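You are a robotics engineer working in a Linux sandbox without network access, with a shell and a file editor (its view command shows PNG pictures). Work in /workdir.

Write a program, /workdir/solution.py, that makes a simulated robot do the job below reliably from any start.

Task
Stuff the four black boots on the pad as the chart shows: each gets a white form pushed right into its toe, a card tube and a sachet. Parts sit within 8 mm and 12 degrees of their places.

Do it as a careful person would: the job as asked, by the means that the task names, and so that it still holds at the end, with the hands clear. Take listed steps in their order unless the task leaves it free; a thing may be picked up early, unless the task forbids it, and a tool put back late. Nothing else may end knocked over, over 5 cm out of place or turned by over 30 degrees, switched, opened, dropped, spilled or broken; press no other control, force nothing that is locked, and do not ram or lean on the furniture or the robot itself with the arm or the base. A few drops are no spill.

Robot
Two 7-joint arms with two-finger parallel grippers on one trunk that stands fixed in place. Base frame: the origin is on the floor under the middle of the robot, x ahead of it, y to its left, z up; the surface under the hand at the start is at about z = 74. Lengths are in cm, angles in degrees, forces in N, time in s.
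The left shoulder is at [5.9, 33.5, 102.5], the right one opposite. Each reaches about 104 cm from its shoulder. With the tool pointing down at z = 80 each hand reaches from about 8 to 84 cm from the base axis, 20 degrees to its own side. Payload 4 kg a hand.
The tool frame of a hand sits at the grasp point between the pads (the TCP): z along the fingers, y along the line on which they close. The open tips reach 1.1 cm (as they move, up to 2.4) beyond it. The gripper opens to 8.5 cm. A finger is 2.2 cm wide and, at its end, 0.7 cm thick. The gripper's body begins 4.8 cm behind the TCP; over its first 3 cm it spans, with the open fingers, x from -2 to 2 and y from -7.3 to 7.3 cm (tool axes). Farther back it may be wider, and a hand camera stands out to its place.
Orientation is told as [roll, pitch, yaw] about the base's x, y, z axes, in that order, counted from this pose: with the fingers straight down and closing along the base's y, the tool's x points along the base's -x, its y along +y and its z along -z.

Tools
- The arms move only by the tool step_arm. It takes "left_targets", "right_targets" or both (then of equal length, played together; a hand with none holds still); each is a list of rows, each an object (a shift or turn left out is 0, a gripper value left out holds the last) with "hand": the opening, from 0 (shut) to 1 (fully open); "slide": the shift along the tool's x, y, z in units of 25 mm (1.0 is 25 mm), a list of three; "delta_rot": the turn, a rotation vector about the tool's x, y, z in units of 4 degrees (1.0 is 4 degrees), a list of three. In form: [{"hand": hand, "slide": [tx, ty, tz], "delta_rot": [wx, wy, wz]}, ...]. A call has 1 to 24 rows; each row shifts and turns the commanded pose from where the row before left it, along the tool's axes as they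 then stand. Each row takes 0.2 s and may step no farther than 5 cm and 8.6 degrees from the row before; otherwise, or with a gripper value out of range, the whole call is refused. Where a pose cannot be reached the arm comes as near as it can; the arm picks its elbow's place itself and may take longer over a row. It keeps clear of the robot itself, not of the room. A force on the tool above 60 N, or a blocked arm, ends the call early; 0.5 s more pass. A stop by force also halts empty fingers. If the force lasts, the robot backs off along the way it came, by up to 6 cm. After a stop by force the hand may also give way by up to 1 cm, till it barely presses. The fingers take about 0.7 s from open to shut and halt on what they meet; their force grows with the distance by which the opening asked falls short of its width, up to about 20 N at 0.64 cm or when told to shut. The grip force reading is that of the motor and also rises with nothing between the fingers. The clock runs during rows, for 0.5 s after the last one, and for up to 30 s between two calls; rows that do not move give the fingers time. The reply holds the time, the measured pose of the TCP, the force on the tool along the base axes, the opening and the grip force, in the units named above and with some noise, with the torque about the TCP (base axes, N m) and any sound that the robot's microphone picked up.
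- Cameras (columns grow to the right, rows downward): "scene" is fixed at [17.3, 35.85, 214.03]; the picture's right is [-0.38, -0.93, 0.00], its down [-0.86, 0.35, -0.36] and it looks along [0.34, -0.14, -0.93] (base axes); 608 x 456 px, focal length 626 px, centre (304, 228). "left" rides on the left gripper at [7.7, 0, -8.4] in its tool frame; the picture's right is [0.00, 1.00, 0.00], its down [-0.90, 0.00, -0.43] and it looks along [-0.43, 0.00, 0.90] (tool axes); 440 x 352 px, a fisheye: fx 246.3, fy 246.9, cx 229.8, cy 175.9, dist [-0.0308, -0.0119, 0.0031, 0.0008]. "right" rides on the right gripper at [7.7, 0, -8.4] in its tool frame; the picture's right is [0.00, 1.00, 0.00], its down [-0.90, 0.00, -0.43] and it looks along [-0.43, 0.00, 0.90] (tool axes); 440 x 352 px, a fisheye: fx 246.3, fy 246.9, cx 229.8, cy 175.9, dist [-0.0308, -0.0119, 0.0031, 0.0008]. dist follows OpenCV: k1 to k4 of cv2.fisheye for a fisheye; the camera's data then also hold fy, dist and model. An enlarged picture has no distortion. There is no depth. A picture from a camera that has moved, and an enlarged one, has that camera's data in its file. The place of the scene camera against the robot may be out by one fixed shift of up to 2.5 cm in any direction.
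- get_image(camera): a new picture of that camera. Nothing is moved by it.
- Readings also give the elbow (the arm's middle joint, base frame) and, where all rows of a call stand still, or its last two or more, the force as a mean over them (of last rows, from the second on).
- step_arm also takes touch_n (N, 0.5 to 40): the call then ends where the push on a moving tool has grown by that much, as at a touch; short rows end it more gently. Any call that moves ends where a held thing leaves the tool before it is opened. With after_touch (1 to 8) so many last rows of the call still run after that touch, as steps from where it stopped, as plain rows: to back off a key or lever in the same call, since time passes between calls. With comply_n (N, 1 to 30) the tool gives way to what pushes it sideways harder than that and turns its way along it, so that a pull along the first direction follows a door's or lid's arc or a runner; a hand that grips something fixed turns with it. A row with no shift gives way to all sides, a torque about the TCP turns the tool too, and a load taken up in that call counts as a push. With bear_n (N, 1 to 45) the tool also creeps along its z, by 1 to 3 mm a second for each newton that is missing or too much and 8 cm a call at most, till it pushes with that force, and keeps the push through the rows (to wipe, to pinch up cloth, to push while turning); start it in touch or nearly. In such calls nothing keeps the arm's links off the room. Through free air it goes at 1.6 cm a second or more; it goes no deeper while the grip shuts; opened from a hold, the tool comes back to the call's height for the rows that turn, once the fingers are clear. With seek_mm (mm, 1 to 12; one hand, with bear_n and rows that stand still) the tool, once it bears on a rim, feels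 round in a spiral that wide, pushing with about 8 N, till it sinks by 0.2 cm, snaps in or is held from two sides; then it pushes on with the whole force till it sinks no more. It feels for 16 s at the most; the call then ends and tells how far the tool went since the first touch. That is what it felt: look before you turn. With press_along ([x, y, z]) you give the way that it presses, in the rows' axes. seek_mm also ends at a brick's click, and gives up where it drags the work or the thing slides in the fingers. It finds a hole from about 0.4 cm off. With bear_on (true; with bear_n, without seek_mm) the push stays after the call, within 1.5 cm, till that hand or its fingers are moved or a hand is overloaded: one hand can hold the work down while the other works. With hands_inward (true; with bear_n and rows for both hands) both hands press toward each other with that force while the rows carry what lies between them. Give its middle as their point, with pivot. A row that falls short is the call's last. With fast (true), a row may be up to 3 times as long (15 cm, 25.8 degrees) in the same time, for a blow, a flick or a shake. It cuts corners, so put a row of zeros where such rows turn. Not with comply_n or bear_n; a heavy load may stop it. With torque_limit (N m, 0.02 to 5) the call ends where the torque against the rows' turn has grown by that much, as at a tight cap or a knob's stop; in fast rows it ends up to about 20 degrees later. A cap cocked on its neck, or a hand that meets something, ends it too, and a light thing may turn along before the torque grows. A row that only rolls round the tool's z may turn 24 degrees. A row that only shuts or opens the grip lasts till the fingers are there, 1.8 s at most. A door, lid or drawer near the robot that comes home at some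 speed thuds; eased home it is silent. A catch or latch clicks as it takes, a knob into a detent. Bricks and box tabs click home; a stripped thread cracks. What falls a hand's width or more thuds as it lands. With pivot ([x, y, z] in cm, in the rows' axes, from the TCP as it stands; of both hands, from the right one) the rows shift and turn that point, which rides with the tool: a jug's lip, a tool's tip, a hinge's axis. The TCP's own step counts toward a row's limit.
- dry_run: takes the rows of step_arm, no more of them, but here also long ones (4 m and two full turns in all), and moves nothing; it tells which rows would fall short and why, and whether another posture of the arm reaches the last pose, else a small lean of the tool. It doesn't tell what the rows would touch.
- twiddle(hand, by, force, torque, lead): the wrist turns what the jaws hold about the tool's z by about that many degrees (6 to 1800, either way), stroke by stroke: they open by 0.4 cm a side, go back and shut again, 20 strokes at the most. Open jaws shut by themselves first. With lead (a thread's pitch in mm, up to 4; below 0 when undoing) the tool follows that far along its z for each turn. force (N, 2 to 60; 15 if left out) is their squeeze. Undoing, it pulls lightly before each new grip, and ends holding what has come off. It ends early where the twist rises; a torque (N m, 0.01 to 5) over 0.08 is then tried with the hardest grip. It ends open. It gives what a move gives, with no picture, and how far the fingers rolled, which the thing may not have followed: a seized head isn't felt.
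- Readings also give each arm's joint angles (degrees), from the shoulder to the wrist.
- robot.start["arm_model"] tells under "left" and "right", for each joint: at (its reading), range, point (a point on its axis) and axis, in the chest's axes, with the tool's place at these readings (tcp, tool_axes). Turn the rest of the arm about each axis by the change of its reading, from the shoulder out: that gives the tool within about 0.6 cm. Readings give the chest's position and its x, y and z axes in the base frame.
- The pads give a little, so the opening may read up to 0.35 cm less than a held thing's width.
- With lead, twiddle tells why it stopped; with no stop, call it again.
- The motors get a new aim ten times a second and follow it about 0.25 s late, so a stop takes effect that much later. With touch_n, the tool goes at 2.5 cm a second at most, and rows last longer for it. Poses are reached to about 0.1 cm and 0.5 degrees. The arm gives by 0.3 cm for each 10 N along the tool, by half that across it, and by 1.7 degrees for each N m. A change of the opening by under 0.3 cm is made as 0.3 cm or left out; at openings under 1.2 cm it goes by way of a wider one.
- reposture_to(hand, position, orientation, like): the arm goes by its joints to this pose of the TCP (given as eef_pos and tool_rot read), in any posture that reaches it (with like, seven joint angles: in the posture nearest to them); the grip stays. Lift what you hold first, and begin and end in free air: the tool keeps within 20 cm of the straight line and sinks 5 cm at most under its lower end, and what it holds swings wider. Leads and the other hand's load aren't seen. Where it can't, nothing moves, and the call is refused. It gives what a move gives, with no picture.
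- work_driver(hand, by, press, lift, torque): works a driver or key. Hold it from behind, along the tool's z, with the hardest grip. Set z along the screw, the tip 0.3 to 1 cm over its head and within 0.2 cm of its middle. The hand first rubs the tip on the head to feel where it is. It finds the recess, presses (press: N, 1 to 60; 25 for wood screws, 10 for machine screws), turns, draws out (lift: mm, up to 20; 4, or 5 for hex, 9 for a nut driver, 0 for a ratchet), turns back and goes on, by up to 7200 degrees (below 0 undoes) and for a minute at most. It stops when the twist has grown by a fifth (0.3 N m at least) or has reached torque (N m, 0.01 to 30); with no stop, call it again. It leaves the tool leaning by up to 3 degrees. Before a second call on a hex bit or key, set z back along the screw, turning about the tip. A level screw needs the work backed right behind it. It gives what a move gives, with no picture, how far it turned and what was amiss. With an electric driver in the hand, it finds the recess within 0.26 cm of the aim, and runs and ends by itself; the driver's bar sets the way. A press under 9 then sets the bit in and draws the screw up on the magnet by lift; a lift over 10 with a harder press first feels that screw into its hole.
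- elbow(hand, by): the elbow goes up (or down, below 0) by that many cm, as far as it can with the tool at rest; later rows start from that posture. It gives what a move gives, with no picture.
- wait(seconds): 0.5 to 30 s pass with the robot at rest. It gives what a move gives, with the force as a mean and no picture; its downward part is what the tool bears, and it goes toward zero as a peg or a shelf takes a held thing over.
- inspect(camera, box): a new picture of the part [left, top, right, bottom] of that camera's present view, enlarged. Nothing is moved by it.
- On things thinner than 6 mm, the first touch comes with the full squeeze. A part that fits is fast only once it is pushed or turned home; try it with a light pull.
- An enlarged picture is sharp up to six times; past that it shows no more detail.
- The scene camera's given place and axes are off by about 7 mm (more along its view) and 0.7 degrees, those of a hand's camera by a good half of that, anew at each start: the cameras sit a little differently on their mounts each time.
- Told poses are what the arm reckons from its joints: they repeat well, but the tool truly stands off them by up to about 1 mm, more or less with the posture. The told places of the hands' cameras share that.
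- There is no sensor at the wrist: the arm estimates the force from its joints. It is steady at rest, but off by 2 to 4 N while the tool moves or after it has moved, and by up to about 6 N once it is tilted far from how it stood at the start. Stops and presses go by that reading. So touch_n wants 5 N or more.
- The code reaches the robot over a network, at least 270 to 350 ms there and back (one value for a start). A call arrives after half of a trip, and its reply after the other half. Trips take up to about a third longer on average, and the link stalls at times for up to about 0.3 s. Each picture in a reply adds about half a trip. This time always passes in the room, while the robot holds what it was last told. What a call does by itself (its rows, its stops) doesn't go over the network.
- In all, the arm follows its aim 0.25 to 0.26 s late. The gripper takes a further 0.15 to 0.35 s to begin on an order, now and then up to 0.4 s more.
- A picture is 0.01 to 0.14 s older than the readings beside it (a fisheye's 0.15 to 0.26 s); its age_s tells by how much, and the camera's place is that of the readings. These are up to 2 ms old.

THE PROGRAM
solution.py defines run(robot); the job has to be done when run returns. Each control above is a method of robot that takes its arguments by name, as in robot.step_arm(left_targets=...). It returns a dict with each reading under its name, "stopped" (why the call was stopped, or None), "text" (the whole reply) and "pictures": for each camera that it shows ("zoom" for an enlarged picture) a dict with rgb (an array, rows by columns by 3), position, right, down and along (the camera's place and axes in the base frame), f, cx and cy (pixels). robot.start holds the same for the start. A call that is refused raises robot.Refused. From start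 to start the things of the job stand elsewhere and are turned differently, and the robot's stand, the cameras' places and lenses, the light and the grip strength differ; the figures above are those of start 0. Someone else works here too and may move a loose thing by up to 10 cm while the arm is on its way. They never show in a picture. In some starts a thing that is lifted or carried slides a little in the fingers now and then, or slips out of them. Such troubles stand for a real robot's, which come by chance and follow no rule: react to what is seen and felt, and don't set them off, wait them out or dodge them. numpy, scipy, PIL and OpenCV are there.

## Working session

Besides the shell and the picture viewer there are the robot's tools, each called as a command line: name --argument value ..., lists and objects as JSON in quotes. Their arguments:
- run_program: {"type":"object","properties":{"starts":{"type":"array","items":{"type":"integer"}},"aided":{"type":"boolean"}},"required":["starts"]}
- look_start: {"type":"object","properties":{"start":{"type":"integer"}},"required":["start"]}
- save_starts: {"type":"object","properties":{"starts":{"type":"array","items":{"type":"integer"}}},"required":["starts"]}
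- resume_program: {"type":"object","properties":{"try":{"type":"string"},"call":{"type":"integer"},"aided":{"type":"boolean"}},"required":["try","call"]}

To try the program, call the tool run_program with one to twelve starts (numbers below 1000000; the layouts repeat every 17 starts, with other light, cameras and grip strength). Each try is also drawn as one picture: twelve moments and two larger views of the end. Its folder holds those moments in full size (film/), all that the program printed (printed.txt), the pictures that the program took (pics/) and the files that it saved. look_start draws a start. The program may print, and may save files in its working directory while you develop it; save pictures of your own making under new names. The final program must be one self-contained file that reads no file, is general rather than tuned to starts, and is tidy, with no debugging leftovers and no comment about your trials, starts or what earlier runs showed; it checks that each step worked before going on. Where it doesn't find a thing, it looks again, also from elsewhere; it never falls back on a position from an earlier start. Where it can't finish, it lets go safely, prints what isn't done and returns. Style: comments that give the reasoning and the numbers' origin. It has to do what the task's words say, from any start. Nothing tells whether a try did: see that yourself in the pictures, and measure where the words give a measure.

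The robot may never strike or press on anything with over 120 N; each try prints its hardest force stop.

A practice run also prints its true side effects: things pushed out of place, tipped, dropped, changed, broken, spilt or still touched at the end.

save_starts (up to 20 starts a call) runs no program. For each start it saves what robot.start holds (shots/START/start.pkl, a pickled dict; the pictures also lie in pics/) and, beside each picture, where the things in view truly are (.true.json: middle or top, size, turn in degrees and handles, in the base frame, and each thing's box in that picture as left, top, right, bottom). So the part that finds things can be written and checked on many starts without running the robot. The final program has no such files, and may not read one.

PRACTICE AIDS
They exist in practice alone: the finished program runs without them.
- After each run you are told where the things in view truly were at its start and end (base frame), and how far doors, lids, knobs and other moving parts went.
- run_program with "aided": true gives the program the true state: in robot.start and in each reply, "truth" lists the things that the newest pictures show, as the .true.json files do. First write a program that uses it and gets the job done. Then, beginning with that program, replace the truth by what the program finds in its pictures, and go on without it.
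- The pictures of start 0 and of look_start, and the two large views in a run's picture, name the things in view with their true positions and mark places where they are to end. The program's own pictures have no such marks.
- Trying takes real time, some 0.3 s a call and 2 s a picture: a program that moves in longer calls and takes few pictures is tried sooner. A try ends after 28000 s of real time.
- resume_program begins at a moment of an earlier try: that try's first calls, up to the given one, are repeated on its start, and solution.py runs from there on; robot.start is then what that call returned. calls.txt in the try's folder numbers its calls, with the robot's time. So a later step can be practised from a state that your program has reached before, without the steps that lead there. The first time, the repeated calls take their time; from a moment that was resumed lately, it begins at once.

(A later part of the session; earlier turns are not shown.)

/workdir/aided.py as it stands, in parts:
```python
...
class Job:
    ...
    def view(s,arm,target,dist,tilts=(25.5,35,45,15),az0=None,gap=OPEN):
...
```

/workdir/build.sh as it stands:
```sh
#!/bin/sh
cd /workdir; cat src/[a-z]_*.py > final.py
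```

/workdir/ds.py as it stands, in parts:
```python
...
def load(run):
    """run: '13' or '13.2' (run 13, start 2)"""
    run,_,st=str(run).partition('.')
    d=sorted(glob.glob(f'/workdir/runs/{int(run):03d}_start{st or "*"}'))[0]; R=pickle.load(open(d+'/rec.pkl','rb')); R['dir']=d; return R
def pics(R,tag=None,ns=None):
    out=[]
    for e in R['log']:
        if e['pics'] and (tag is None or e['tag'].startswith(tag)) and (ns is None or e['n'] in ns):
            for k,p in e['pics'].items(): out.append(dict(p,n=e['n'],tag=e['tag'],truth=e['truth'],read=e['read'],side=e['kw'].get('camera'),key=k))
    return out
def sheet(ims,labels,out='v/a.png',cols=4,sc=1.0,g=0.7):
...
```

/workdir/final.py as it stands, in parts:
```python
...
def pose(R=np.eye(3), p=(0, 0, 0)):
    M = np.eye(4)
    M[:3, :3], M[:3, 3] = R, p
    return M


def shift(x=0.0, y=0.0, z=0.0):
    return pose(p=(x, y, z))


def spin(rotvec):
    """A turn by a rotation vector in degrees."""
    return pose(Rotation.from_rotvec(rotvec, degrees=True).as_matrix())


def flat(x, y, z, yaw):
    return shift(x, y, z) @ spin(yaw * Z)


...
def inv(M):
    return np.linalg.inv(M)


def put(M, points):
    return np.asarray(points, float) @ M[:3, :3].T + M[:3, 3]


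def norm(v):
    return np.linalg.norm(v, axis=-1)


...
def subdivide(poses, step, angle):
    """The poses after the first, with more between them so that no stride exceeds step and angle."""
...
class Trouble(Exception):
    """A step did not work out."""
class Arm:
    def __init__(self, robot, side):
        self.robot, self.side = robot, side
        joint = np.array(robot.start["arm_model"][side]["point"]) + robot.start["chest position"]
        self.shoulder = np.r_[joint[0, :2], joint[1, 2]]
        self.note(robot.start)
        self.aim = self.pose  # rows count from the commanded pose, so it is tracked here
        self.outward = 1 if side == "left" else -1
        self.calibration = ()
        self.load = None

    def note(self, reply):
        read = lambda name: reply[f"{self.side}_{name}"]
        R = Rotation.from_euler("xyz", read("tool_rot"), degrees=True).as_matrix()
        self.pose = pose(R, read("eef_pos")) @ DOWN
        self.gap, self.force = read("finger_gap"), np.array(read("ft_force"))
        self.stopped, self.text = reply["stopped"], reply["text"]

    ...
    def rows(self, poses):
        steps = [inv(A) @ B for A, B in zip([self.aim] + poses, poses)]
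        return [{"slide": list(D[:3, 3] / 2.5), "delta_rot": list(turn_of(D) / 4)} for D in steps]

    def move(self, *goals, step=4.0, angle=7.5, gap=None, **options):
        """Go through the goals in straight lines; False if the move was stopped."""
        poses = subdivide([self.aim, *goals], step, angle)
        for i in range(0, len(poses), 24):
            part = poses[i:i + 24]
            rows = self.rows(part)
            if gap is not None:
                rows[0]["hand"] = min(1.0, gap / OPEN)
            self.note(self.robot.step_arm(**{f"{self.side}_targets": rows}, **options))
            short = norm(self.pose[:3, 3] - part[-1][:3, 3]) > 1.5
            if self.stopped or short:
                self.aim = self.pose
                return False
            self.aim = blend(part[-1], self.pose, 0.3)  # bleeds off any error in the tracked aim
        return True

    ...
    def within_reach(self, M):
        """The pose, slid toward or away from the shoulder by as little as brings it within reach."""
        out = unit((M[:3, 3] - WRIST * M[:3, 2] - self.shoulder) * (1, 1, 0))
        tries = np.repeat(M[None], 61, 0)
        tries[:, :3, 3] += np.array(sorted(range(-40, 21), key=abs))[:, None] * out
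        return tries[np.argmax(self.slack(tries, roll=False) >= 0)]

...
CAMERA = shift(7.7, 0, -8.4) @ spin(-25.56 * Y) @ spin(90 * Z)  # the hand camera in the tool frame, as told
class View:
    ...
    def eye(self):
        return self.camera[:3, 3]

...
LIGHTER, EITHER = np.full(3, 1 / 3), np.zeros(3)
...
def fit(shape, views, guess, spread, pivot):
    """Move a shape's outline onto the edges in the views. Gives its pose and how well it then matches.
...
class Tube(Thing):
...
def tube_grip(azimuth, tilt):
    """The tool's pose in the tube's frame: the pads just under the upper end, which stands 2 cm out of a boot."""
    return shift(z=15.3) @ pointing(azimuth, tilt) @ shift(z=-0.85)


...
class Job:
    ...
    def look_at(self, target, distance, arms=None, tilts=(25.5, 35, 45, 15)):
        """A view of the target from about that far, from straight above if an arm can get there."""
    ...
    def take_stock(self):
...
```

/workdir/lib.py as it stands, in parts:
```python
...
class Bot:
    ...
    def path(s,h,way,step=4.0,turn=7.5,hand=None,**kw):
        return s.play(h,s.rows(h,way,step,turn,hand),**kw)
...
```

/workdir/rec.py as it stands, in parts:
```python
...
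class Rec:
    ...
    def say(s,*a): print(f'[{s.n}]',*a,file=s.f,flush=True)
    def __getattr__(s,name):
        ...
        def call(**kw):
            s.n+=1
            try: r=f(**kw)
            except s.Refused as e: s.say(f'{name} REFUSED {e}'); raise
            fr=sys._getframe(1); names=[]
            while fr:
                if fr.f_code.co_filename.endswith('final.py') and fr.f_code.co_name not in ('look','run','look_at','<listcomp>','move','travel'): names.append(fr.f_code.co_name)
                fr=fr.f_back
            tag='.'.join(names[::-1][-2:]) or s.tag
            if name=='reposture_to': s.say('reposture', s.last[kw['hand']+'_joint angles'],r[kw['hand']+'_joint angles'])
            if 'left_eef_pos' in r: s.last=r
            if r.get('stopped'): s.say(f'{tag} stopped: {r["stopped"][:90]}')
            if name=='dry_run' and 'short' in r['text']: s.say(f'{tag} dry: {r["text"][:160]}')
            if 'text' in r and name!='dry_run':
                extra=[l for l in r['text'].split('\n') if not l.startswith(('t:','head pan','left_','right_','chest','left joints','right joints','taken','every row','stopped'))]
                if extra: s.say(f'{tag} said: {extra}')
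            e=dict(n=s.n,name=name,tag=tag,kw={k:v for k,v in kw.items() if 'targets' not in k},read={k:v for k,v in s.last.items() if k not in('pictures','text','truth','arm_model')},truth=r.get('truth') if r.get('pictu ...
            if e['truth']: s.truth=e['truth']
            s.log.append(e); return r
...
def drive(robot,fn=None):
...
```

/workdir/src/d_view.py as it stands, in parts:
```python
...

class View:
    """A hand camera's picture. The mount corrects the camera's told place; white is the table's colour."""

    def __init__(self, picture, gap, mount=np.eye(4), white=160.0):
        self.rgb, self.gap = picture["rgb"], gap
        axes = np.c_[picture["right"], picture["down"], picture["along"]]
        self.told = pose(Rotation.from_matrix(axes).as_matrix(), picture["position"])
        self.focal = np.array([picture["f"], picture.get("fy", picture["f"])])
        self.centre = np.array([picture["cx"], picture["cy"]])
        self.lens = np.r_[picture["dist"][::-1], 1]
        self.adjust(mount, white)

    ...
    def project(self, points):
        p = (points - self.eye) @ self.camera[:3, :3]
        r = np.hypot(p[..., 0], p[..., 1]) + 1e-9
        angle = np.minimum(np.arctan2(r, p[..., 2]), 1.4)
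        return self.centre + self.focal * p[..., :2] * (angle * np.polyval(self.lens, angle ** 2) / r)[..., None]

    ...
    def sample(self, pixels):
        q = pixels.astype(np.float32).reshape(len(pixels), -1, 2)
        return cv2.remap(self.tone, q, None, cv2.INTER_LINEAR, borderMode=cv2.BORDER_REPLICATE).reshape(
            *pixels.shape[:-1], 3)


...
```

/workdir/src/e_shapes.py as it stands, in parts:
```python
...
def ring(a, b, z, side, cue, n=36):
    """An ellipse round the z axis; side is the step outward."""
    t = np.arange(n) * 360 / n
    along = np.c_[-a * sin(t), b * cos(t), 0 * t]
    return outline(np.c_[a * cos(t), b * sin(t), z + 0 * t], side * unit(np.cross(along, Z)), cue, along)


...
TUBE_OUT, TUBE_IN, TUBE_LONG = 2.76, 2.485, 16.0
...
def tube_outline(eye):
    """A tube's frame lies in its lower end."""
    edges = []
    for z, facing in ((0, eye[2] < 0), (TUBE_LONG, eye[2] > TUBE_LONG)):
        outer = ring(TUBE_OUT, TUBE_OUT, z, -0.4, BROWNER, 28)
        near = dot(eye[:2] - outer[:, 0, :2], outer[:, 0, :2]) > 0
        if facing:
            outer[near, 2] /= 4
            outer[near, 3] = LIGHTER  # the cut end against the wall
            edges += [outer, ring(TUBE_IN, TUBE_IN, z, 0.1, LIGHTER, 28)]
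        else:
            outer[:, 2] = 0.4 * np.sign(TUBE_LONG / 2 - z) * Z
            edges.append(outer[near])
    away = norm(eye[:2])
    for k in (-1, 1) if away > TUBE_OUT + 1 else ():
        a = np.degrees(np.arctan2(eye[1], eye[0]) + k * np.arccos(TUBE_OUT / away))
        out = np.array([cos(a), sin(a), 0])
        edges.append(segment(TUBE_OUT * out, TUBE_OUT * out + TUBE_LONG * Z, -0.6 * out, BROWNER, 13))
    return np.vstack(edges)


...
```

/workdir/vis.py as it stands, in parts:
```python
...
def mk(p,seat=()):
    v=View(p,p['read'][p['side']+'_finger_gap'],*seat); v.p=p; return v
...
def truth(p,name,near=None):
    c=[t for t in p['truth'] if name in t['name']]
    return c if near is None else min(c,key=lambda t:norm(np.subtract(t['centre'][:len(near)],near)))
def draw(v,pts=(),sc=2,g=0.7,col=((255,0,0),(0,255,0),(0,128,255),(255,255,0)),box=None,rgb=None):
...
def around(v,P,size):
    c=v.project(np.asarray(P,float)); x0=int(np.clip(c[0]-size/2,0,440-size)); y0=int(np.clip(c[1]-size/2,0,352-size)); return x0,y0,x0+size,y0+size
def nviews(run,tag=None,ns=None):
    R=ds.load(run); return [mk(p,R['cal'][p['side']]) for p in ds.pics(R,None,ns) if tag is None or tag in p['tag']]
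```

View /workdir/v/a.png

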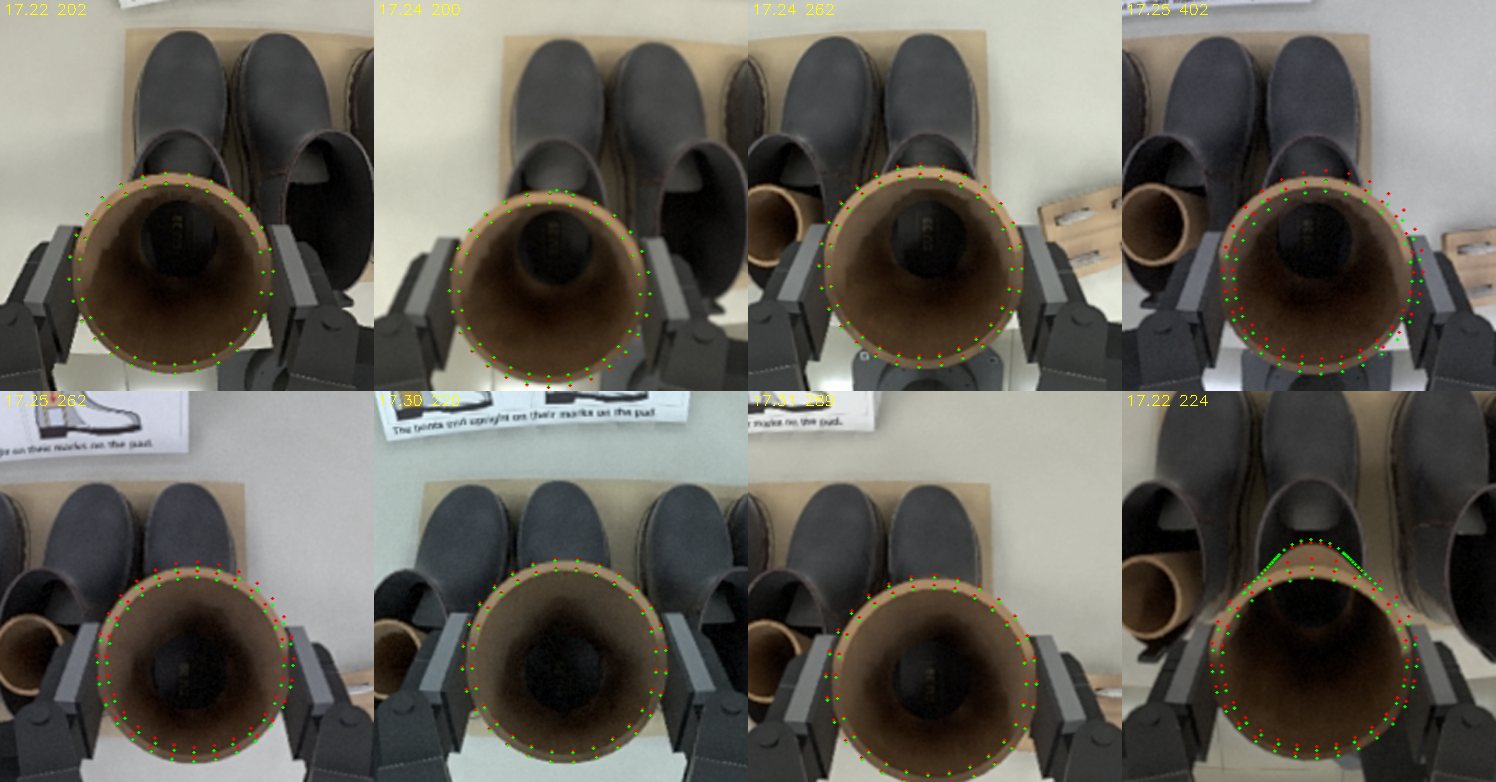

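```bash
cd /workdir; cat > t20.py <<'E'
from vis import *
import sys
ims=[];lab=[];D=[]
for st in (20,21,22,24,25,27,28,29,30,31):
    R=ds.load(f'17.{st}'); P=[p for p in ds.pics(R) if p['key']=='zoom']
    for a,b in zip(P[::2],P[1::2]):
        T=[t for q in ds.pics(R) if q['n']==a['n']-1 for t in q['truth']]
        t=min((t for t in T if 'tube' in t['name']),key=lambda t:norm(t['centre'][:2]-np.array(a['position'][:2]))); S=[s for s in T if 'sachet' in s['name'] and norm(np.subtract(s['centre'],t['centre'])[:2])<3]
        if st==20 and not D: print(a['rgb'].shape,{k:v for k,v in a.items() if k not in('rgb','read','truth')},(a['rgb'].astype(float)-b['rgb']).std())
        g=gaussian_filter((a['rgb']*1.0+b['rgb'])/2,(2.5,2.5,0)); H,W=g.shape[:2]; g=g[H//2-110:H//2+110,W//2-110:W//2+110]
        mid=g[60:160,60:160]; lo,hi=np.percentile(mid,2),np.percentile(mid,99.5); D.append(1)
        ims.append(cv2.resize(np.clip((g-lo)/(hi-lo)*200,0,255).astype(np.uint8),(150,150))); lab.append(f"{st} t{S[0]['tilt'] if S else '-'} {lo:.0f}-{hi:.0f}")
ds.sheet(ims,lab,cols=10,g=1)
E
python t20.py
```

```text
(440, 440, 3) {'position': array([ 42.7 ,  -2.98, 109.83]), 'right': array([ 0.64, -0.77, -0.  ]), 'down': array([-0.77, -0.64, -0.  ]), 'along': array([ 0.,  0., -1.]), 'f': 1329.4, 'cx': 212.9, 'cy': 263.4, 'age_s': 0.213, 'n': 293, 'tag': 'sachet_step.peer', 'side': 'right', 'key': 'zoom'} 6.277399138500503
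```

View /workdir/v/a.png

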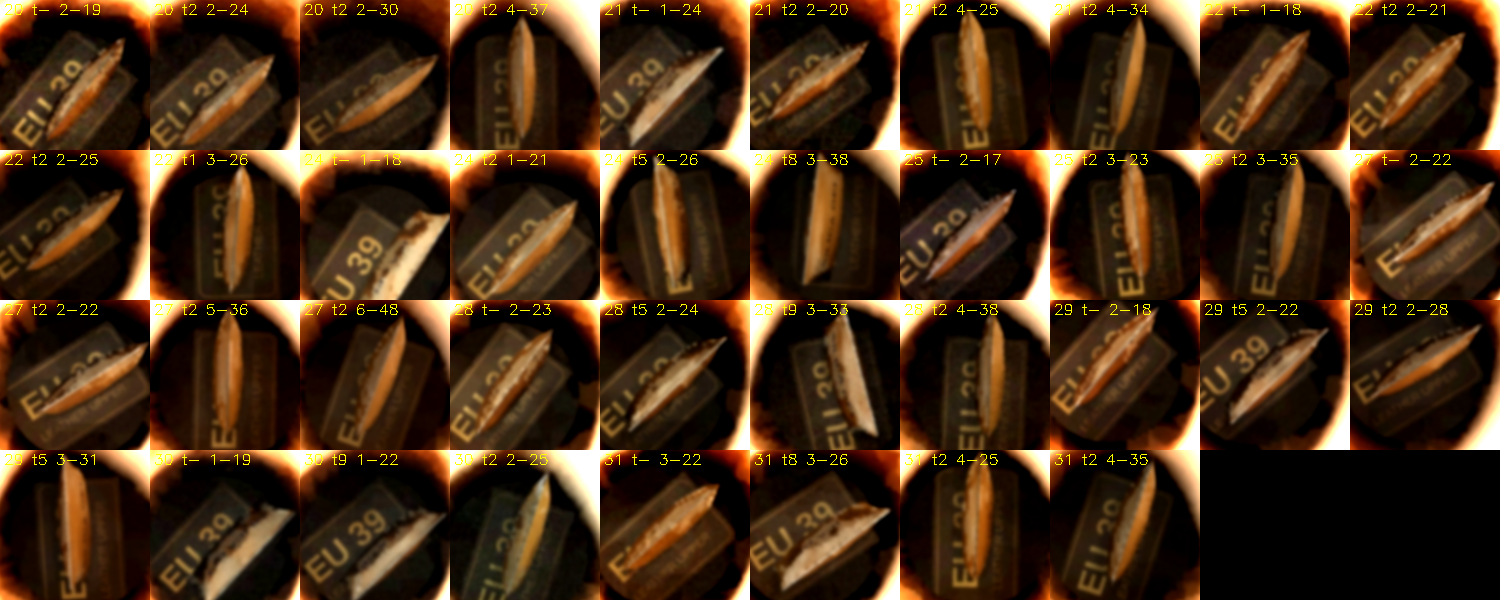

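```bash
cd /workdir; cat > solution.py <<'E'
import sys; sys.path.insert(0,'/workdir')
from rec import drive
import final as F, numpy as np
def exp(job,r):
    job.take_stock(); rng=np.random.default_rng(int(r.start['left_eef_pos'][0]*100))
    take=F.Job.take
    def drop(s,arm,thing,*a):
        take(s,arm,thing,*a); h=rng.uniform(2,14); c=thing.centre
        goal=arm.within_reach(F.shift(*rng.normal(0,1.0,2),h+7)@arm.aim@F.spin(rng.normal(0,3,3)))
        P=F.subdivide([arm.aim,goal],(h+7)/5.9,8); rows=arm.rows(P); rows[int(len(rows)*0.45)]['hand']=(arm.gap+0.9)/8.5
        arm.note(r.step_arm(**{arm.side+'_targets':rows})); arm.aim=arm.pose; arm.load=None
        s.look_at(np.r_[c[:2],80],36); T=[t for t in r.truth if thing.name in t['name']]
        r.say('DROP',thing.name,round(h),c.round(1),*[(t['centre'],t['yaw'],t['tilt']) for t in sorted(T,key=lambda t:F.norm(t['centre']-c))[:2]])
        raise F.Trouble('dropped')
    F.Job.take=drop
    for step in (job.bring_form,job.sachet_step,job.bring_tube):
        for b in job.boots:
            b.tube=F.Tube(b.pose@F.HEEL) if step==job.sachet_step else None
            try: step(b)
            except F.Trouble as t:
                if 'dropped' not in str(t): r.say('TROUBLE',t); job.working.move(F.shift(z=8)@job.working.aim)
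    for x,y in ((-10,40),(12,45),(-10,-40),(12,-40)): job.look_at(F.put(job.pad,(x,y,78)),36)
def run(robot): drive(robot,exp)
E
```

```text
(no output)
```

run_program --starts '[32,33,34,35]' --aided true

```text
start 32: the program ran to its end; ended at 469 s after 222 calls; force stops 0; side effects: none; picture: runs/018_start32/film.png
truly, at the start (base frame, cm): marked boot pad middle [51.0, 22.4, 74.2], turned -89.0 degrees; left black boot middle [50.7, 40.5, 84.2], turned 1.0 degrees; right black boot middle [50.9, 29.4, 84.2], turned 1.0 degrees; left black boot middle [51.0, 15.3, 84.2], turned 1.0 degrees; right black boot middle [51.2, 4.2, 84.2], turned 1.0 degrees; white shoe form middle [43.1, 52.8, 78.9], turned 1.0 degrees; card tube middle [58.7, -12.1, 82.0], turned -122.0 degrees; silica gel sachet middle [34.2, -7.9, 77.1], turned -92.0 degrees; white shoe form middle [40.4, 62.8, 78.9], turned 1.0 degrees; card tube middle [47.8, -24.2, 82.0], turned 28.0 degrees; silica gel sachet middle [34.0, -15.1, 77.1], turned -92.0 degrees; white shoe form middle [68.0, 53.3, 78.9], turned 2.0 degrees; card tube middle [71.8, -4.6, 82.0], turned -73.0 degrees; silica gel sachet middle [39.2, -8.0, 77.1], turned -92.0 degrees; white shoe form middle [61.2, 65.5, 78.9], turned -26.0 degrees; card tube middle [65.9, -28.6, 82.0], turned 87.0 degrees
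truly, at the end (base frame, cm): marked boot pad middle [51.0, 22.4, 74.2], turned -89.0 degrees; left black boot middle [50.7, 40.5, 84.2], turned 1.0 degrees; right black boot middle [50.9, 29.4, 84.2], turned 1.0 degrees; left black boot middle [51.0, 15.3, 84.2], turned 1.0 degrees; right black boot middle [51.2, 4.2, 84.2], turned 1.0 degrees; white shoe form middle [34.3, 45.5, 74.6], turned 10.0 degrees; card tube middle [69.6, -10.8, 76.7], turned -85.0 degrees; silica gel sachet middle [36.6, -8.4, 76.6], turned -86.0 degrees; white shoe form middle [30.8, 74.3, 74.1], turned -1.0 degrees; card tube middle [45.0, -33.5, 78.3], turned 11.0 degrees; silica gel sachet middle [34.9, -15.9, 78.8], turned -91.0 degrees; white shoe form middle [62.0, 46.7, 75.3], turned -16.0 degrees; card tube middle [83.4, -2.8, 76.7], turned -76.0 degrees; silica gel sachet middle [43.2, -8.8, 75.4], turned -92.0 degrees; white shoe form middle [60.0, 64.7, 78.9], turned -23.0 degrees; card tube middle [73.1, -37.2, 76.7], turned 38.0 degrees
cpu 42 calls 222 t 467.2

start 33: the program ran to its end; ended at 470 s after 230 calls; force stops 0; side effects: stuff tube on the floor; picture: runs/018_start33/film.png
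truly, at the start (base frame, cm): marked boot pad middle [64.7, 21.0, 74.2], turned -90.0 degrees; left black boot middle [64.6, 39.2, 84.2], turned 0.0 degrees; right black boot middle [64.6, 28.0, 84.2], turned 0.0 degrees; left black boot middle [64.6, 14.0, 84.2], turned 0.0 degrees; right black boot middle [64.6, 2.8, 84.2], turned 0.0 degrees; white shoe form middle [51.0, 51.2, 78.9], turned 1.0 degrees; card tube middle [65.9, -13.8, 82.0], turned -68.0 degrees; silica gel sachet middle [49.3, -11.7, 77.1], turned -85.0 degrees; white shoe form middle [50.9, 65.6, 78.9], turned -4.0 degrees; card tube middle [60.5, -30.2, 82.0], turned 170.0 degrees; silica gel sachet middle [49.9, -18.8, 77.1], turned -85.0 degrees; white shoe form middle [74.1, 52.2, 78.9], turned -7.0 degrees; card tube middle [78.8, -11.1, 82.0], turned 14.0 degrees; silica gel sachet middle [54.2, -11.2, 77.1], turned -85.0 degrees; white shoe form middle [68.8, 63.2, 78.9], turned 1.0 degrees; card tube middle [87.8, -24.0, 82.0], turned 34.0 degrees
truly, at the end (base frame, cm): marked boot pad middle [64.7, 21.0, 74.2], turned -90.0 degrees; left black boot middle [64.6, 39.2, 84.2], turned 0.0 degrees; right black boot middle [64.6, 28.0, 84.2], turned 0.0 degrees; left black boot middle [64.6, 14.0, 84.2], turned 0.0 degrees; right black boot middle [64.6, 2.8, 84.2], turned 0.0 degrees; white shoe form middle [44.4, 60.8, 74.4], turned -3.0 degrees; card tube middle [70.5, -21.8, 76.7], turned -148.0 degrees; silica gel sachet middle [49.3, -11.7, 77.1], turned -85.0 degrees; white shoe form middle [49.6, 66.3, 78.9], turned -10.0 degrees; card tube middle [-11.2, -42.3, 2.7], turned -131.0 degrees; silica gel sachet middle [49.8, -18.0, 77.7], turned -86.0 degrees; white shoe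 form middle [65.0, 46.7, 75.6], turned -19.0 degrees; card tube middle [91.6, -10.0, 76.7], turned -122.0 degrees; silica gel sachet middle [54.2, -11.2, 77.1], turned -85.0 degrees; white shoe form middle [58.9, 55.3, 75.6], turned -14.0 degrees; card tube middle [74.7, -16.5, 76.7], turned -152.0 degrees
cpu 44 calls 230 t 468.5

start 34: the program ran to its end; ended at 450 s after 224 calls; force stops 0; side effects: stuff form on the floor; picture: runs/018_start34/film.png
truly, at the start (base frame, cm): marked boot pad middle [62.2, 16.5, 74.2], turned -90.0 degrees; left black boot middle [62.1, 34.7, 84.2], turned 0.0 degrees; right black boot middle [62.1, 23.5, 84.2], turned 0.0 degrees; left black boot middle [62.1, 9.5, 84.2], turned 0.0 degrees; right black boot middle [62.1, -1.7, 84.2], turned 0.0 degrees; white shoe form middle [50.1, 48.1, 78.9], turned 3.0 degrees; card tube middle [60.7, -14.5, 82.0], turned 77.0 degrees; silica gel sachet middle [44.3, -16.7, 77.1], turned -89.0 degrees; white shoe form middle [50.6, 61.2, 78.9], turned -5.0 degrees; card tube middle [70.3, -31.4, 82.0], turned -39.0 degrees; silica gel sachet middle [44.4, -23.9, 77.1], turned -89.0 degrees; white shoe form middle [69.2, 47.6, 78.9], turned -1.0 degrees; card tube middle [71.9, -14.5, 82.0], turned 111.0 degrees; silica gel sachet middle [49.3, -16.6, 77.1], turned -89.0 degrees; white shoe form middle [79.7, 59.1, 78.9], turned 7.0 degrees; card tube middle [94.4, -15.7, 82.0], turned 95.0 degrees
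truly, at the end (base frame, cm): marked boot pad middle [62.2, 16.5, 74.2], turned -90.0 degrees; left black boot middle [62.1, 34.7, 84.2], turned 0.0 degrees; right black boot middle [62.1, 23.5, 84.2], turned 0.0 degrees; left black boot middle [62.1, 9.5, 84.2], turned 0.0 degrees; right black boot middle [62.1, -1.7, 84.2], turned 0.0 degrees; white shoe form middle [22.1, 62.2, 1.1], turned -164.0 degrees; card tube middle [71.6, -10.1, 77.0], turned 109.0 degrees; silica gel sachet middle [44.3, -16.4, 77.8], turned -88.0 degrees; white shoe form middle [46.0, 61.3, 78.9], turned -3.0 degrees; card tube middle [74.6, -41.5, 76.7], turned 76.0 degrees; silica gel sachet middle [45.5, -21.6, 76.6], turned -91.0 degrees; white shoe form middle [67.5, 46.9, 78.9], turned -4.0 degrees; card tube middle [76.0, -25.5, 76.7], turned 21.0 degrees; silica gel sachet middle [48.8, -17.4, 77.7], turned -79.0 degrees; white shoe form middle [77.0, 60.2, 78.9], turned -7.0 degrees; card tube middle [98.7, -22.3, 76.7], turned 63.0 degrees
cpu 42 calls 224 t 449.0

start 35: the program ran to its end; ended at 456 s after 225 calls; force stops 0; side effects: stuff form on the floor; picture: runs/018_start35/film.png
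truly, at the start (base frame, cm): marked boot pad middle [53.9, 26.7, 74.2], turned -91.0 degrees; left black boot middle [54.0, 44.9, 84.2], turned -1.0 degrees; right black boot middle [53.9, 33.7, 84.2], turned -1.0 degrees; left black boot middle [53.7, 19.7, 84.2], turned -1.0 degrees; right black boot middle [53.6, 8.5, 84.2], turned -1.0 degrees; white shoe form middle [41.8, 58.9, 78.9], turned -2.0 degrees; card tube middle [49.7, -7.9, 82.0], turned -117.0 degrees; silica gel sachet middle [35.8, -7.7, 77.1], turned -92.0 degrees; white shoe form middle [41.2, 73.1, 78.9], turned -20.0 degrees; card tube middle [70.1, -25.4, 82.0], turned -46.0 degrees; silica gel sachet middle [35.5, -14.9, 77.1], turned -92.0 degrees; white shoe form middle [62.5, 58.8, 78.9], turned 1.0 degrees; card tube middle [72.5, -12.2, 82.0], turned 126.0 degrees; silica gel sachet middle [40.7, -7.9, 77.1], turned -92.0 degrees; white shoe form middle [64.9, 69.7, 78.9], turned 19.0 degrees; card tube middle [61.4, -8.0, 82.0], turned -68.0 degrees
truly, at the end (base frame, cm): marked boot pad middle [53.9, 26.7, 74.2], turned -91.0 degrees; left black boot middle [54.0, 44.9, 84.2], turned -1.0 degrees; right black boot middle [53.9, 33.7, 84.2], turned -1.0 degrees; left black boot middle [53.7, 19.7, 84.2], turned -1.0 degrees; right black boot middle [53.6, 8.5, 84.2], turned -1.0 degrees; white shoe form middle [-3.9, 48.8, 1.1], turned -177.0 degrees; card tube middle [58.2, -15.0, 76.7], turned -114.0 degrees; silica gel sachet middle [35.8, 1.4, 76.0], turned 5.0 degrees; white shoe form middle [31.8, 83.9, 74.2], turned -34.0 degrees; card tube middle [81.1, -27.4, 76.7], turned -116.0 degrees; silica gel sachet middle [30.9, -13.7, 74.4], turned -93.0 degrees; white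 shoe form middle [54.9, 63.9, 75.6], turned 19.0 degrees; card tube middle [83.4, -14.7, 76.7], turned 73.0 degrees; silica gel sachet middle [40.8, -8.7, 77.7], turned -93.0 degrees; white shoe form middle [63.3, 69.1, 78.9], turned -11.0 degrees; card tube middle [50.7, -4.1, 76.8], turned -125.0 degrees
cpu 42 calls 225 t 455.3
```

```bash
cd /workdir; grep -hE "DROP|TROUBLE" runs/018_start*/log.txt | cut -c1-130 | sort -k3,3 -s | sed 's/DROP //'; cat > t21.py <<'E'
from vis import *
ims=[];lab=[]
for st in (32,33,34,35):
    V=nviews(f'18.{st}')
    for v in V[-4:]: ims.append(v.rgb[:260,50:410]); lab.append(f"{st} {v.p['n']}")
ds.sheet(ims,lab,cols=4,g=1,sc=1.0)
E
python t21.py
```

```text
[74] form 9 [40.3 63.  78. ] ([43.1, 52.8, 78.9], 1.0, 3) ([30.8, 74.3, 74.1], -1.0, 164)
[86] form 4 [43.1 53.  78. ] ([34.3, 45.5, 74.6], 10.0, 162) ([61.2, 65.5, 78.9], -26.0, 3)
[98] form 11 [68.  53.4 78. ] ([62.0, 46.7, 75.3], -16.0, 152) ([61.2, 65.5, 78.9], -26.0, 3)
[111] form 2 [61.2 65.5 78. ] ([60.0, 64.7, 78.9], -23.0, 3) ([62.0, 46.7, 75.3], -16.0, 152)
[75] form 3 [50.7 65.8 78. ] ([49.9, 66.1, 78.9], -5.0, 3) ([51.0, 51.2, 78.9], 1.0, 3)
[87] form 3 [50.8 51.4 78. ] ([44.6, 60.7, 74.4], -4.0, 161) ([49.6, 66.3, 78.9], -10.0, 3)
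[99] form 5 [68.6 63.4 78. ] ([74.1, 52.1, 78.9], -5.0, 3) ([58.9, 55.3, 75.6], -14.0, 129)
[111] form 6 [74.  52.2 78. ] ([65.0, 46.7, 75.6], -19.0, 129) ([58.9, 55.3, 75.6], -14.0, 129)
[75] form 8 [50.  48.2 78. ] ([50.6, 61.2, 78.9], -5.0, 3) ([69.2, 47.6, 78.9], -1.0, 3)
[87] form 11 [50.6 61.3 78. ] ([46.0, 61.3, 78.9], -3.0, 3) ([69.2, 47.6, 78.9], -1.0, 3)
[99] form 2 [69.2 47.7 78. ] ([67.5, 46.9, 78.9], -4.0, 3) ([79.7, 59.1, 78.9], 7.0, 3)
[111] form 5 [79.6 59.1 78. ] ([77.0, 60.2, 78.9], -7.0, 3) ([67.5, 46.9, 78.9], -4.0, 3)
[75] form 9 [41.4 58.8 78. ] ([41.2, 73.1, 78.9], -20.0, 3) ([62.5, 58.8, 78.9], 1.0, 3)
[87] form 12 [62.5 58.9 78. ] ([55.1, 65.3, 75.6], 9.0, 129) ([64.8, 70.1, 78.9], 11.0, 3)
[99] form 7 [64.5 70.  78. ] ([63.3, 69.1, 78.9], -11.0, 3) ([55.2, 64.9, 75.6], 8.0, 129)
[113] form 13 [40.7 73.2 78. ] ([31.8, 83.9, 74.2], -34.0, 163) ([54.9, 63.9, 75.6], 19.0, 129)
[129] sachet 5 [ 39.  -15.3  77. ] ([34.0, -15.1, 77.1], -92.0, 0) ([39.2, -8.0, 77.1], -92.0, 0)
[141] sachet 5 [ 34.  -15.2  77. ] ([34.9, -15.9, 78.8], -91.0, 0) ([34.2, -7.9, 77.1], -92.0, 0)
[151] sachet 3 [39.2 -8.1 77. ] ([43.1, -8.8, 75.4], -92.0, 119) ([34.2, -7.9, 77.1], -92.0, 0)
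[162] sachet 13 [34.3 -8.1 77. ] ([36.6, -8.4, 76.6], -86.0, 90) ([34.9, -15.9, 78.8], -91.0, 0)
[158] sachet 3 [ 54.8 -18.3  77. ] ([49.9, -18.8, 77.1], -85.0, 0) ([54.2, -11.2, 77.1], -85.0, 0)
[168] sachet 7 [ 49.9 -18.8  77. ] ([49.8, -18.0, 77.7], -86.0, 51) ([49.3, -11.7, 77.1], -85.0, 0)
[129] sachet 13 [ 44.4 -23.9  77. ] ([45.5, -21.5, 76.6], -91.0, 90) ([44.3, -16.7, 77.1], -89.0, 0)
[140] sachet 10 [ 49.3 -16.7  77. ] ([48.8, -17.3, 77.7], -80.0, 39) ([44.2, -16.7, 77.1], -89.0, 0)
[151] sachet 9 [ 44.2 -16.9  77. ] ([44.1, -15.8, 77.8], -91.0, 40) ([48.8, -17.3, 77.7], -80.0, 39)
[161] sachet 8 [ 49.5 -24.   77. ] ([45.5, -21.6, 76.6], -91.0, 90) ([48.8, -17.4, 77.7], -79.0, 39)
[131] sachet 8 [ 40.4 -15.1  77. ] ([35.4, -14.9, 77.1], -93.0, 0) ([40.7, -7.9, 77.1], -93.0, 0)
[142] sachet 2 [ 35.4 -14.7  77. ] ([30.9, -13.7, 74.4], -93.0, 90) ([35.7, -7.8, 77.1], -92.0, 0)
[153] sachet 11 [35.8 -7.5 77. ] ([40.7, -7.9, 77.1], -92.0, 0) ([30.9, -13.7, 74.4], -93.0, 90)
[163] sachet 6 [40.9 -7.7 77. ] ([40.8, -8.7, 77.7], -93.0, 52) ([35.8, 1.4, 76.0], 5.0, 90)
[122] TROUBLE the rack is not where it was
[138] TROUBLE the rack is not where it was
[172] tube 3 [ 58.7 -12.1  82. ] ([69.6, -10.8, 76.7], -84.0, 90) ([71.9, -4.7, 82.0], -71.0, 0)
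[182] tube 4 [ 47.8 -24.2  82. ] ([45.0, -33.5, 78.3], 11.0, 78) ([65.9, -28.6, 82.0], 87.0, 0)
[192] tube 7 [72.  -4.8 82. ] ([69.6, -10.8, 76.7], -85.0, 90) ([83.4, -2.8, 76.7], -76.0, 90)
[204] tube 4 [ 66.  -28.8  82. ] ([73.1, -37.2, 76.7], 38.0, 90) ([69.6, -10.8, 76.7], -85.0, 90)
[181] tube 13 [ 65.9 -13.8  82. ] ([70.7, -21.6, 76.7], -146.0, 90) ([78.8, -11.1, 82.0], 14.0, 0)
[191] tube 3 [ 60.6 -30.1  82. ] ([70.7, -21.6, 76.7], -146.0, 90) ([78.8, -11.1, 82.0], 14.0, 0)
[204] tube 11 [ 78.7 -10.9  82. ] ([91.3, -10.5, 76.7], -117.0, 90) ([70.7, -21.6, 76.7], -146.0, 90)
[214] tube 8 [ 87.7 -23.9  82. ] ([91.6, -10.0, 76.7], -122.0, 90) ([74.7, -16.5, 76.7], -152.0, 90)
[171] tube 12 [ 60.7 -14.5  82. ] ([72.7, -15.4, 82.0], 105.0, 0) ([71.5, -9.9, 77.0], 109.0, 88)
[181] tube 7 [ 72.6 -15.4  82. ] ([71.6, -10.1, 77.0], 109.0, 88) ([76.0, -25.5, 76.7], 21.0, 90)
[193] tube 6 [ 70.5 -31.6  82. ] ([76.0, -25.5, 76.7], 21.0, 90) ([74.6, -41.5, 76.7], 76.0, 90)
[203] tube 14 [ 94.4 -15.8  82. ] ([98.7, -22.3, 76.7], 63.0, 90) ([76.0, -25.5, 76.7], 21.0, 90)
[173] tube 13 [49.7 -7.9 82. ] ([61.4, -8.1, 82.0], -67.0, 0) ([58.8, -13.9, 76.7], -122.0, 90)
[183] tube 3 [61.4 -8.1 82. ] ([58.2, -15.0, 76.7], -114.0, 90) ([72.5, -12.2, 82.0], 126.0, 0)
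[195] tube 7 [ 72.5 -12.   82. ] ([83.4, -14.7, 76.7], 73.0, 90) ([70.1, -25.4, 82.0], -46.0, 0)
[205] tube 3 [ 70.1 -25.1  82. ] ([81.1, -27.4, 76.7], -116.0, 90) ([58.2, -15.0, 76.7], -114.0, 90)Traceback (most recent call last):
  File "/workdir/t21.py", line 4, in <module>
    V=nviews(f'18.{st}')
  File "/workdir/vis.py", line 32, in nviews
    R=ds.load(run); return [mk(p,R['cal'][p['side']]) for p in ds.pics(R,None,ns) if tag is None or tag in p['tag']]
                                 ~~~~~~~~^^^^^^^^^^^
KeyError: 'scene'
```

```bash
cd /workdir; sed -i "s/for p in ds.pics(R,None,ns) if tag is None or tag in p\['tag'\]\]/for p in ds.pics(R,None,ns) if p['key'] in ('left','right') and (tag is None or tag in p['tag'])]/" vis.py; cat > t21.py <<'E'
from vis import *
ims=[];lab=[]
for st,n,name,at in ((32,74,'form',(31,74)),(32,86,'form',(34,45)),(32,98,'form',(62,47)),(33,87,'form',(45,61)),(33,111,'form',(65,47)),(35,87,'form',(55,65)),
   (32,162,'sachet',(37,-11)),(33,168,'sachet',(51,-15)),(34,161,'sachet',(46,-20)),(35,163,'sachet',(37,-8)),(32,192,'tube',(75,-7)),(34,193,'tube',(75,-25))):
    v=nviews(f'18.{st}',None,[n])[0]; size={'form':150,'sachet':150,'tube':250}[name]
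    ims.append(draw(v,[],250/size,1.2,box=around(v,(*at,76),size))); lab.append(f"{st} {n}")
ds.sheet(ims,lab,cols=6,g=1,sc=1.0)
E
python t21.py
```

```text
(no output)
```

View /workdir/v/a.png

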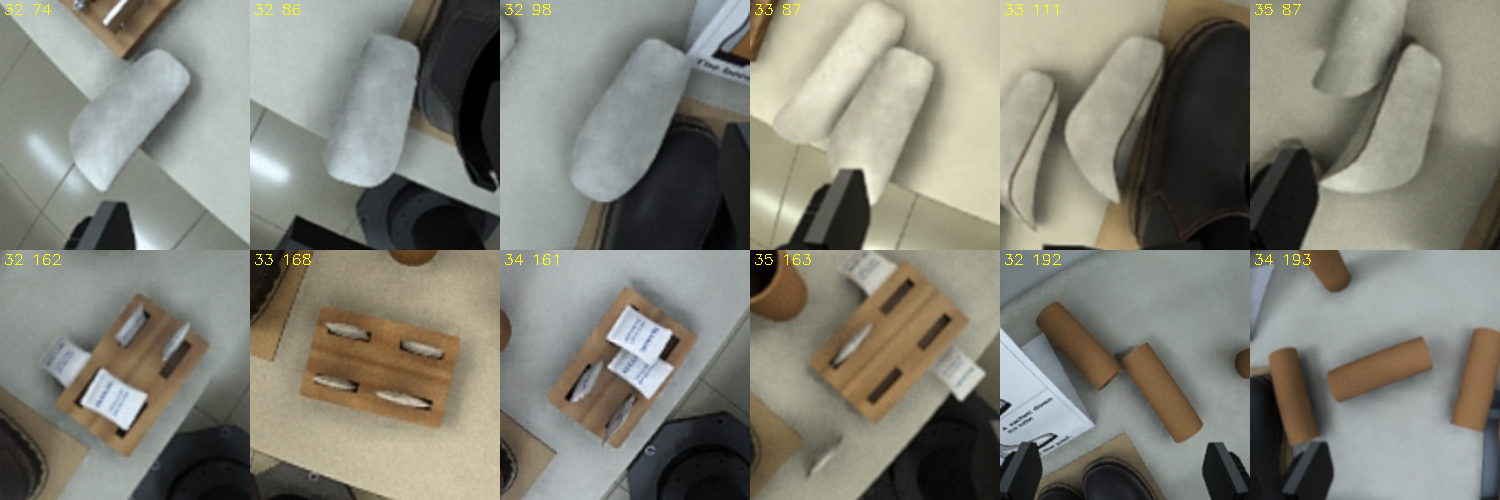

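```bash
cd /workdir; python - <<'E'
s=open('src/e_shapes.py').read()
s=s.replace('''            edges += [outer, ring(TUBE_IN, TUBE_IN, z, 0.1, LIGHTER, 28)]
''','''            far = ring(TUBE_IN, TUBE_IN, TUBE_LONG - z, 0.2, EITHER, 28)  # as far as it shows through the bore
            through = eye + (far[:, 0] - eye) * (z - eye[2]) / (TUBE_LONG - z - eye[2])
            edges += [outer, ring(TUBE_IN, TUBE_IN, z, 0.1, LIGHTER, 28), far[norm(through[:, :2]) < TUBE_IN - 0.15]]
''')
open('src/e_shapes.py','w').write(s)
E
./build.sh; cat > t22.py <<'E'
from vis import *
out=[]
for st in range(20,32):
  for v in nviews(f'17.{st}','bring_tube.check_hold')[:5]:
    tool=v.told@inv(CAMERA); t=truth(v.p,'tube',put(tool,(0,0,5))); c=np.array(t['centre']); tilt=round(np.degrees(np.arccos(-tool[2,2]))/10)*10
    az=np.degrees(np.arctan2(-tool[0,1],tool[1,1])); E=tool@inv(tube_grip(0,tilt)); 
    M,s=fit(tube_outline,[v],E,(0.4,0.15,0.4,0,4,0),tool@shift(z=1.2)); d=put(M,(0,0,8))-c
    out.append((tilt,st,v.p['n'],t['tilt'],s,np.degrees(np.arccos(M[2,2])),*d,*(put(E,(0,0,8))-c)))
out=np.array(sorted(out))
for tilt in sorted(set(out[:,0])):
    o=out[out[:,0]==tilt]; print(tilt,len(o),'score',o[:,4].min().round(2),'tilts',np.sort(o[:,5])[::-1][:8].round(1),'err',abs(o[:,6:9]).max(0),o[:,6:9].mean(0),'nofit',abs(o[:,9:]).max(0))
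E
python t22.py
```

```text
0.0 8 score 0.58 tilts [0.7 0.7 0.6 0.6 0.5 0.5 0.2 0.2] err [0.19 0.3  0.11] [-0.    0.05 -0.02] nofit [0.37 0.31 0.14]
10.0 13 score 0.64 tilts [1.2 1.  0.9 0.9 0.9 0.8 0.8 0.7] err [0.24 0.29 0.17] [ 0.12  0.01 -0.02] nofit [0.34 0.26 0.18]
20.0 14 score 0.67 tilts [1.4 1.2 1.2 1.2 1.  1.  0.9 0.6] err [0.19 0.27 0.14] [-0.02  0.01 -0.02] nofit [0.48 0.27 0.19]
30.0 5 score 0.62 tilts [0.4 0.4 0.3 0.3 0.1] err [0.14 0.14 0.18] [-0.03  0.01 -0.06] nofit [0.26 0.12 0.1 ]
40.0 8 score 0.69 tilts [4.4 3.5 0.7 0.4 0.3 0.2 0.1 0.1] err [0.48 0.18 0.08] [ 0.05 -0.02 -0.  ] nofit [0.43 0.14 0.21]
```

```bash
cd /workdir; python - <<'E'
s=open('src/d_view.py').read()
s=s.replace('''        self.lens = np.r_[picture["dist"][::-1], 1]
''','''        self.lens = np.r_[picture.get("dist", PINHOLE)[::-1], 1]
''').replace('''as told


class View''','''as told
PINHOLE = (1 / 3, 2 / 15, 17 / 315, 62 / 2835)  # an enlarged picture as a fisheye: the tangent's series


class View''')
open('src/d_view.py','w').write(s)
E
./build.sh; cat > t23.py <<'E'
from vis import *
def sachet_in(top,yaw,view):
    along, across = np.meshgrid(np.linspace(-1.3, 1.3, 14), np.linspace(-1.5, 1.5, 31))
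    grid = np.stack([along, across, 0 * along], -1)
    best=[]
    for turn in range(-90,90,10):
        tone = view.sample(view.project(put(flat(*top[:2],82.3,yaw+turn),grid))).mean(-1)
        line = np.percentile(gaussian_filter(tone,1),25,axis=1)
        best.append((line.max()-np.percentile(line,30),across[line.argmax(),0],turn))
    return max(best)
out=[]
for st in (20,21,22,24,25,27,28,29,30,31):
    R=ds.load(f'17.{st}'); P=[p for p in ds.pics(R) if p['key']=='zoom']
    for a in P[::2]:
        T=[t for q in ds.pics(R) if q['n']==a['n']-1 for t in q['truth']]
        t=min((t for t in T if 'tube' in t['name']),key=lambda t:norm(t['centre'][:2]-np.array(a['position'][:2]))); S=[s for s in T if 'sachet' in s['name'] and norm(np.subtract(s['centre'],t['centre'])[:2])<3]
        b=min((t for t in T if 'black boot' in t['name']),key=lambda q:abs(q['centre'][1]-t['centre'][1]))
        v=mk(a,R['cal'][a['side']]); r=sachet_in(t['centre'],b['yaw'],v)
        out.append(f"{st}: {r[0]:.0f} {r[1]:+.1f} {r[2]} "+(f"t{S[0]['tilt']} {S[0]['centre'][1]-t['centre'][1]:+.1f}" if S else '-'))
for i in range(0,len(out),5): print(' | '.join(out[i:i+5]))
E
python t23.py
```

```text
20: 14 -0.4 0 - | 20: 16 -0.5 0 t2 -0.3 | 20: 17 -0.4 0 t2 -0.3 | 20: 23 -0.1 0 t2 +0.0 | 21: 30 -0.4 0 -
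21: 18 +0.2 0 t2 +0.0 | 21: 20 +0.0 -10 t2 +0.0 | 21: 23 -0.2 0 t2 +0.1 | 22: 18 +0.1 0 - | 22: 18 +0.0 0 t2 +0.0
22: 20 -0.1 0 t2 +0.0 | 22: 20 -0.1 -10 t1 +0.0 | 24: 29 -1.3 0 - | 24: 16 -0.3 0 t2 -0.1 | 24: 24 +0.5 0 t5 +0.3
24: 31 +0.5 0 t8 +0.4 | 25: 19 -0.2 0 - | 25: 17 -0.1 -10 t2 +0.0 | 25: 24 -0.3 0 t2 -0.1 | 27: 16 -0.1 0 -
27: 14 -0.3 0 t2 +0.0 | 27: 21 +0.1 0 t2 +0.0 | 27: 26 -0.1 0 t2 +0.1 | 28: 17 +0.2 0 - | 28: 24 -0.2 0 t5 -0.1
28: 34 -0.6 0 t9 -0.4 | 28: 20 -0.3 0 t2 -0.2 | 29: 15 +0.3 -10 - | 29: 24 -0.3 0 t5 -0.2 | 29: 21 +0.1 0 t2 +0.1
29: 26 +0.2 0 t5 +0.2 | 30: 28 -0.9 0 - | 30: 29 -0.9 0 t9 -0.6 | 30: 21 -0.3 0 t2 -0.2 | 31: 16 +0.1 -10 -
31: 27 -0.6 0 t8 -0.4 | 31: 21 +0.0 -10 t2 +0.0 | 31: 25 -0.2 0 t2 -0.1
```

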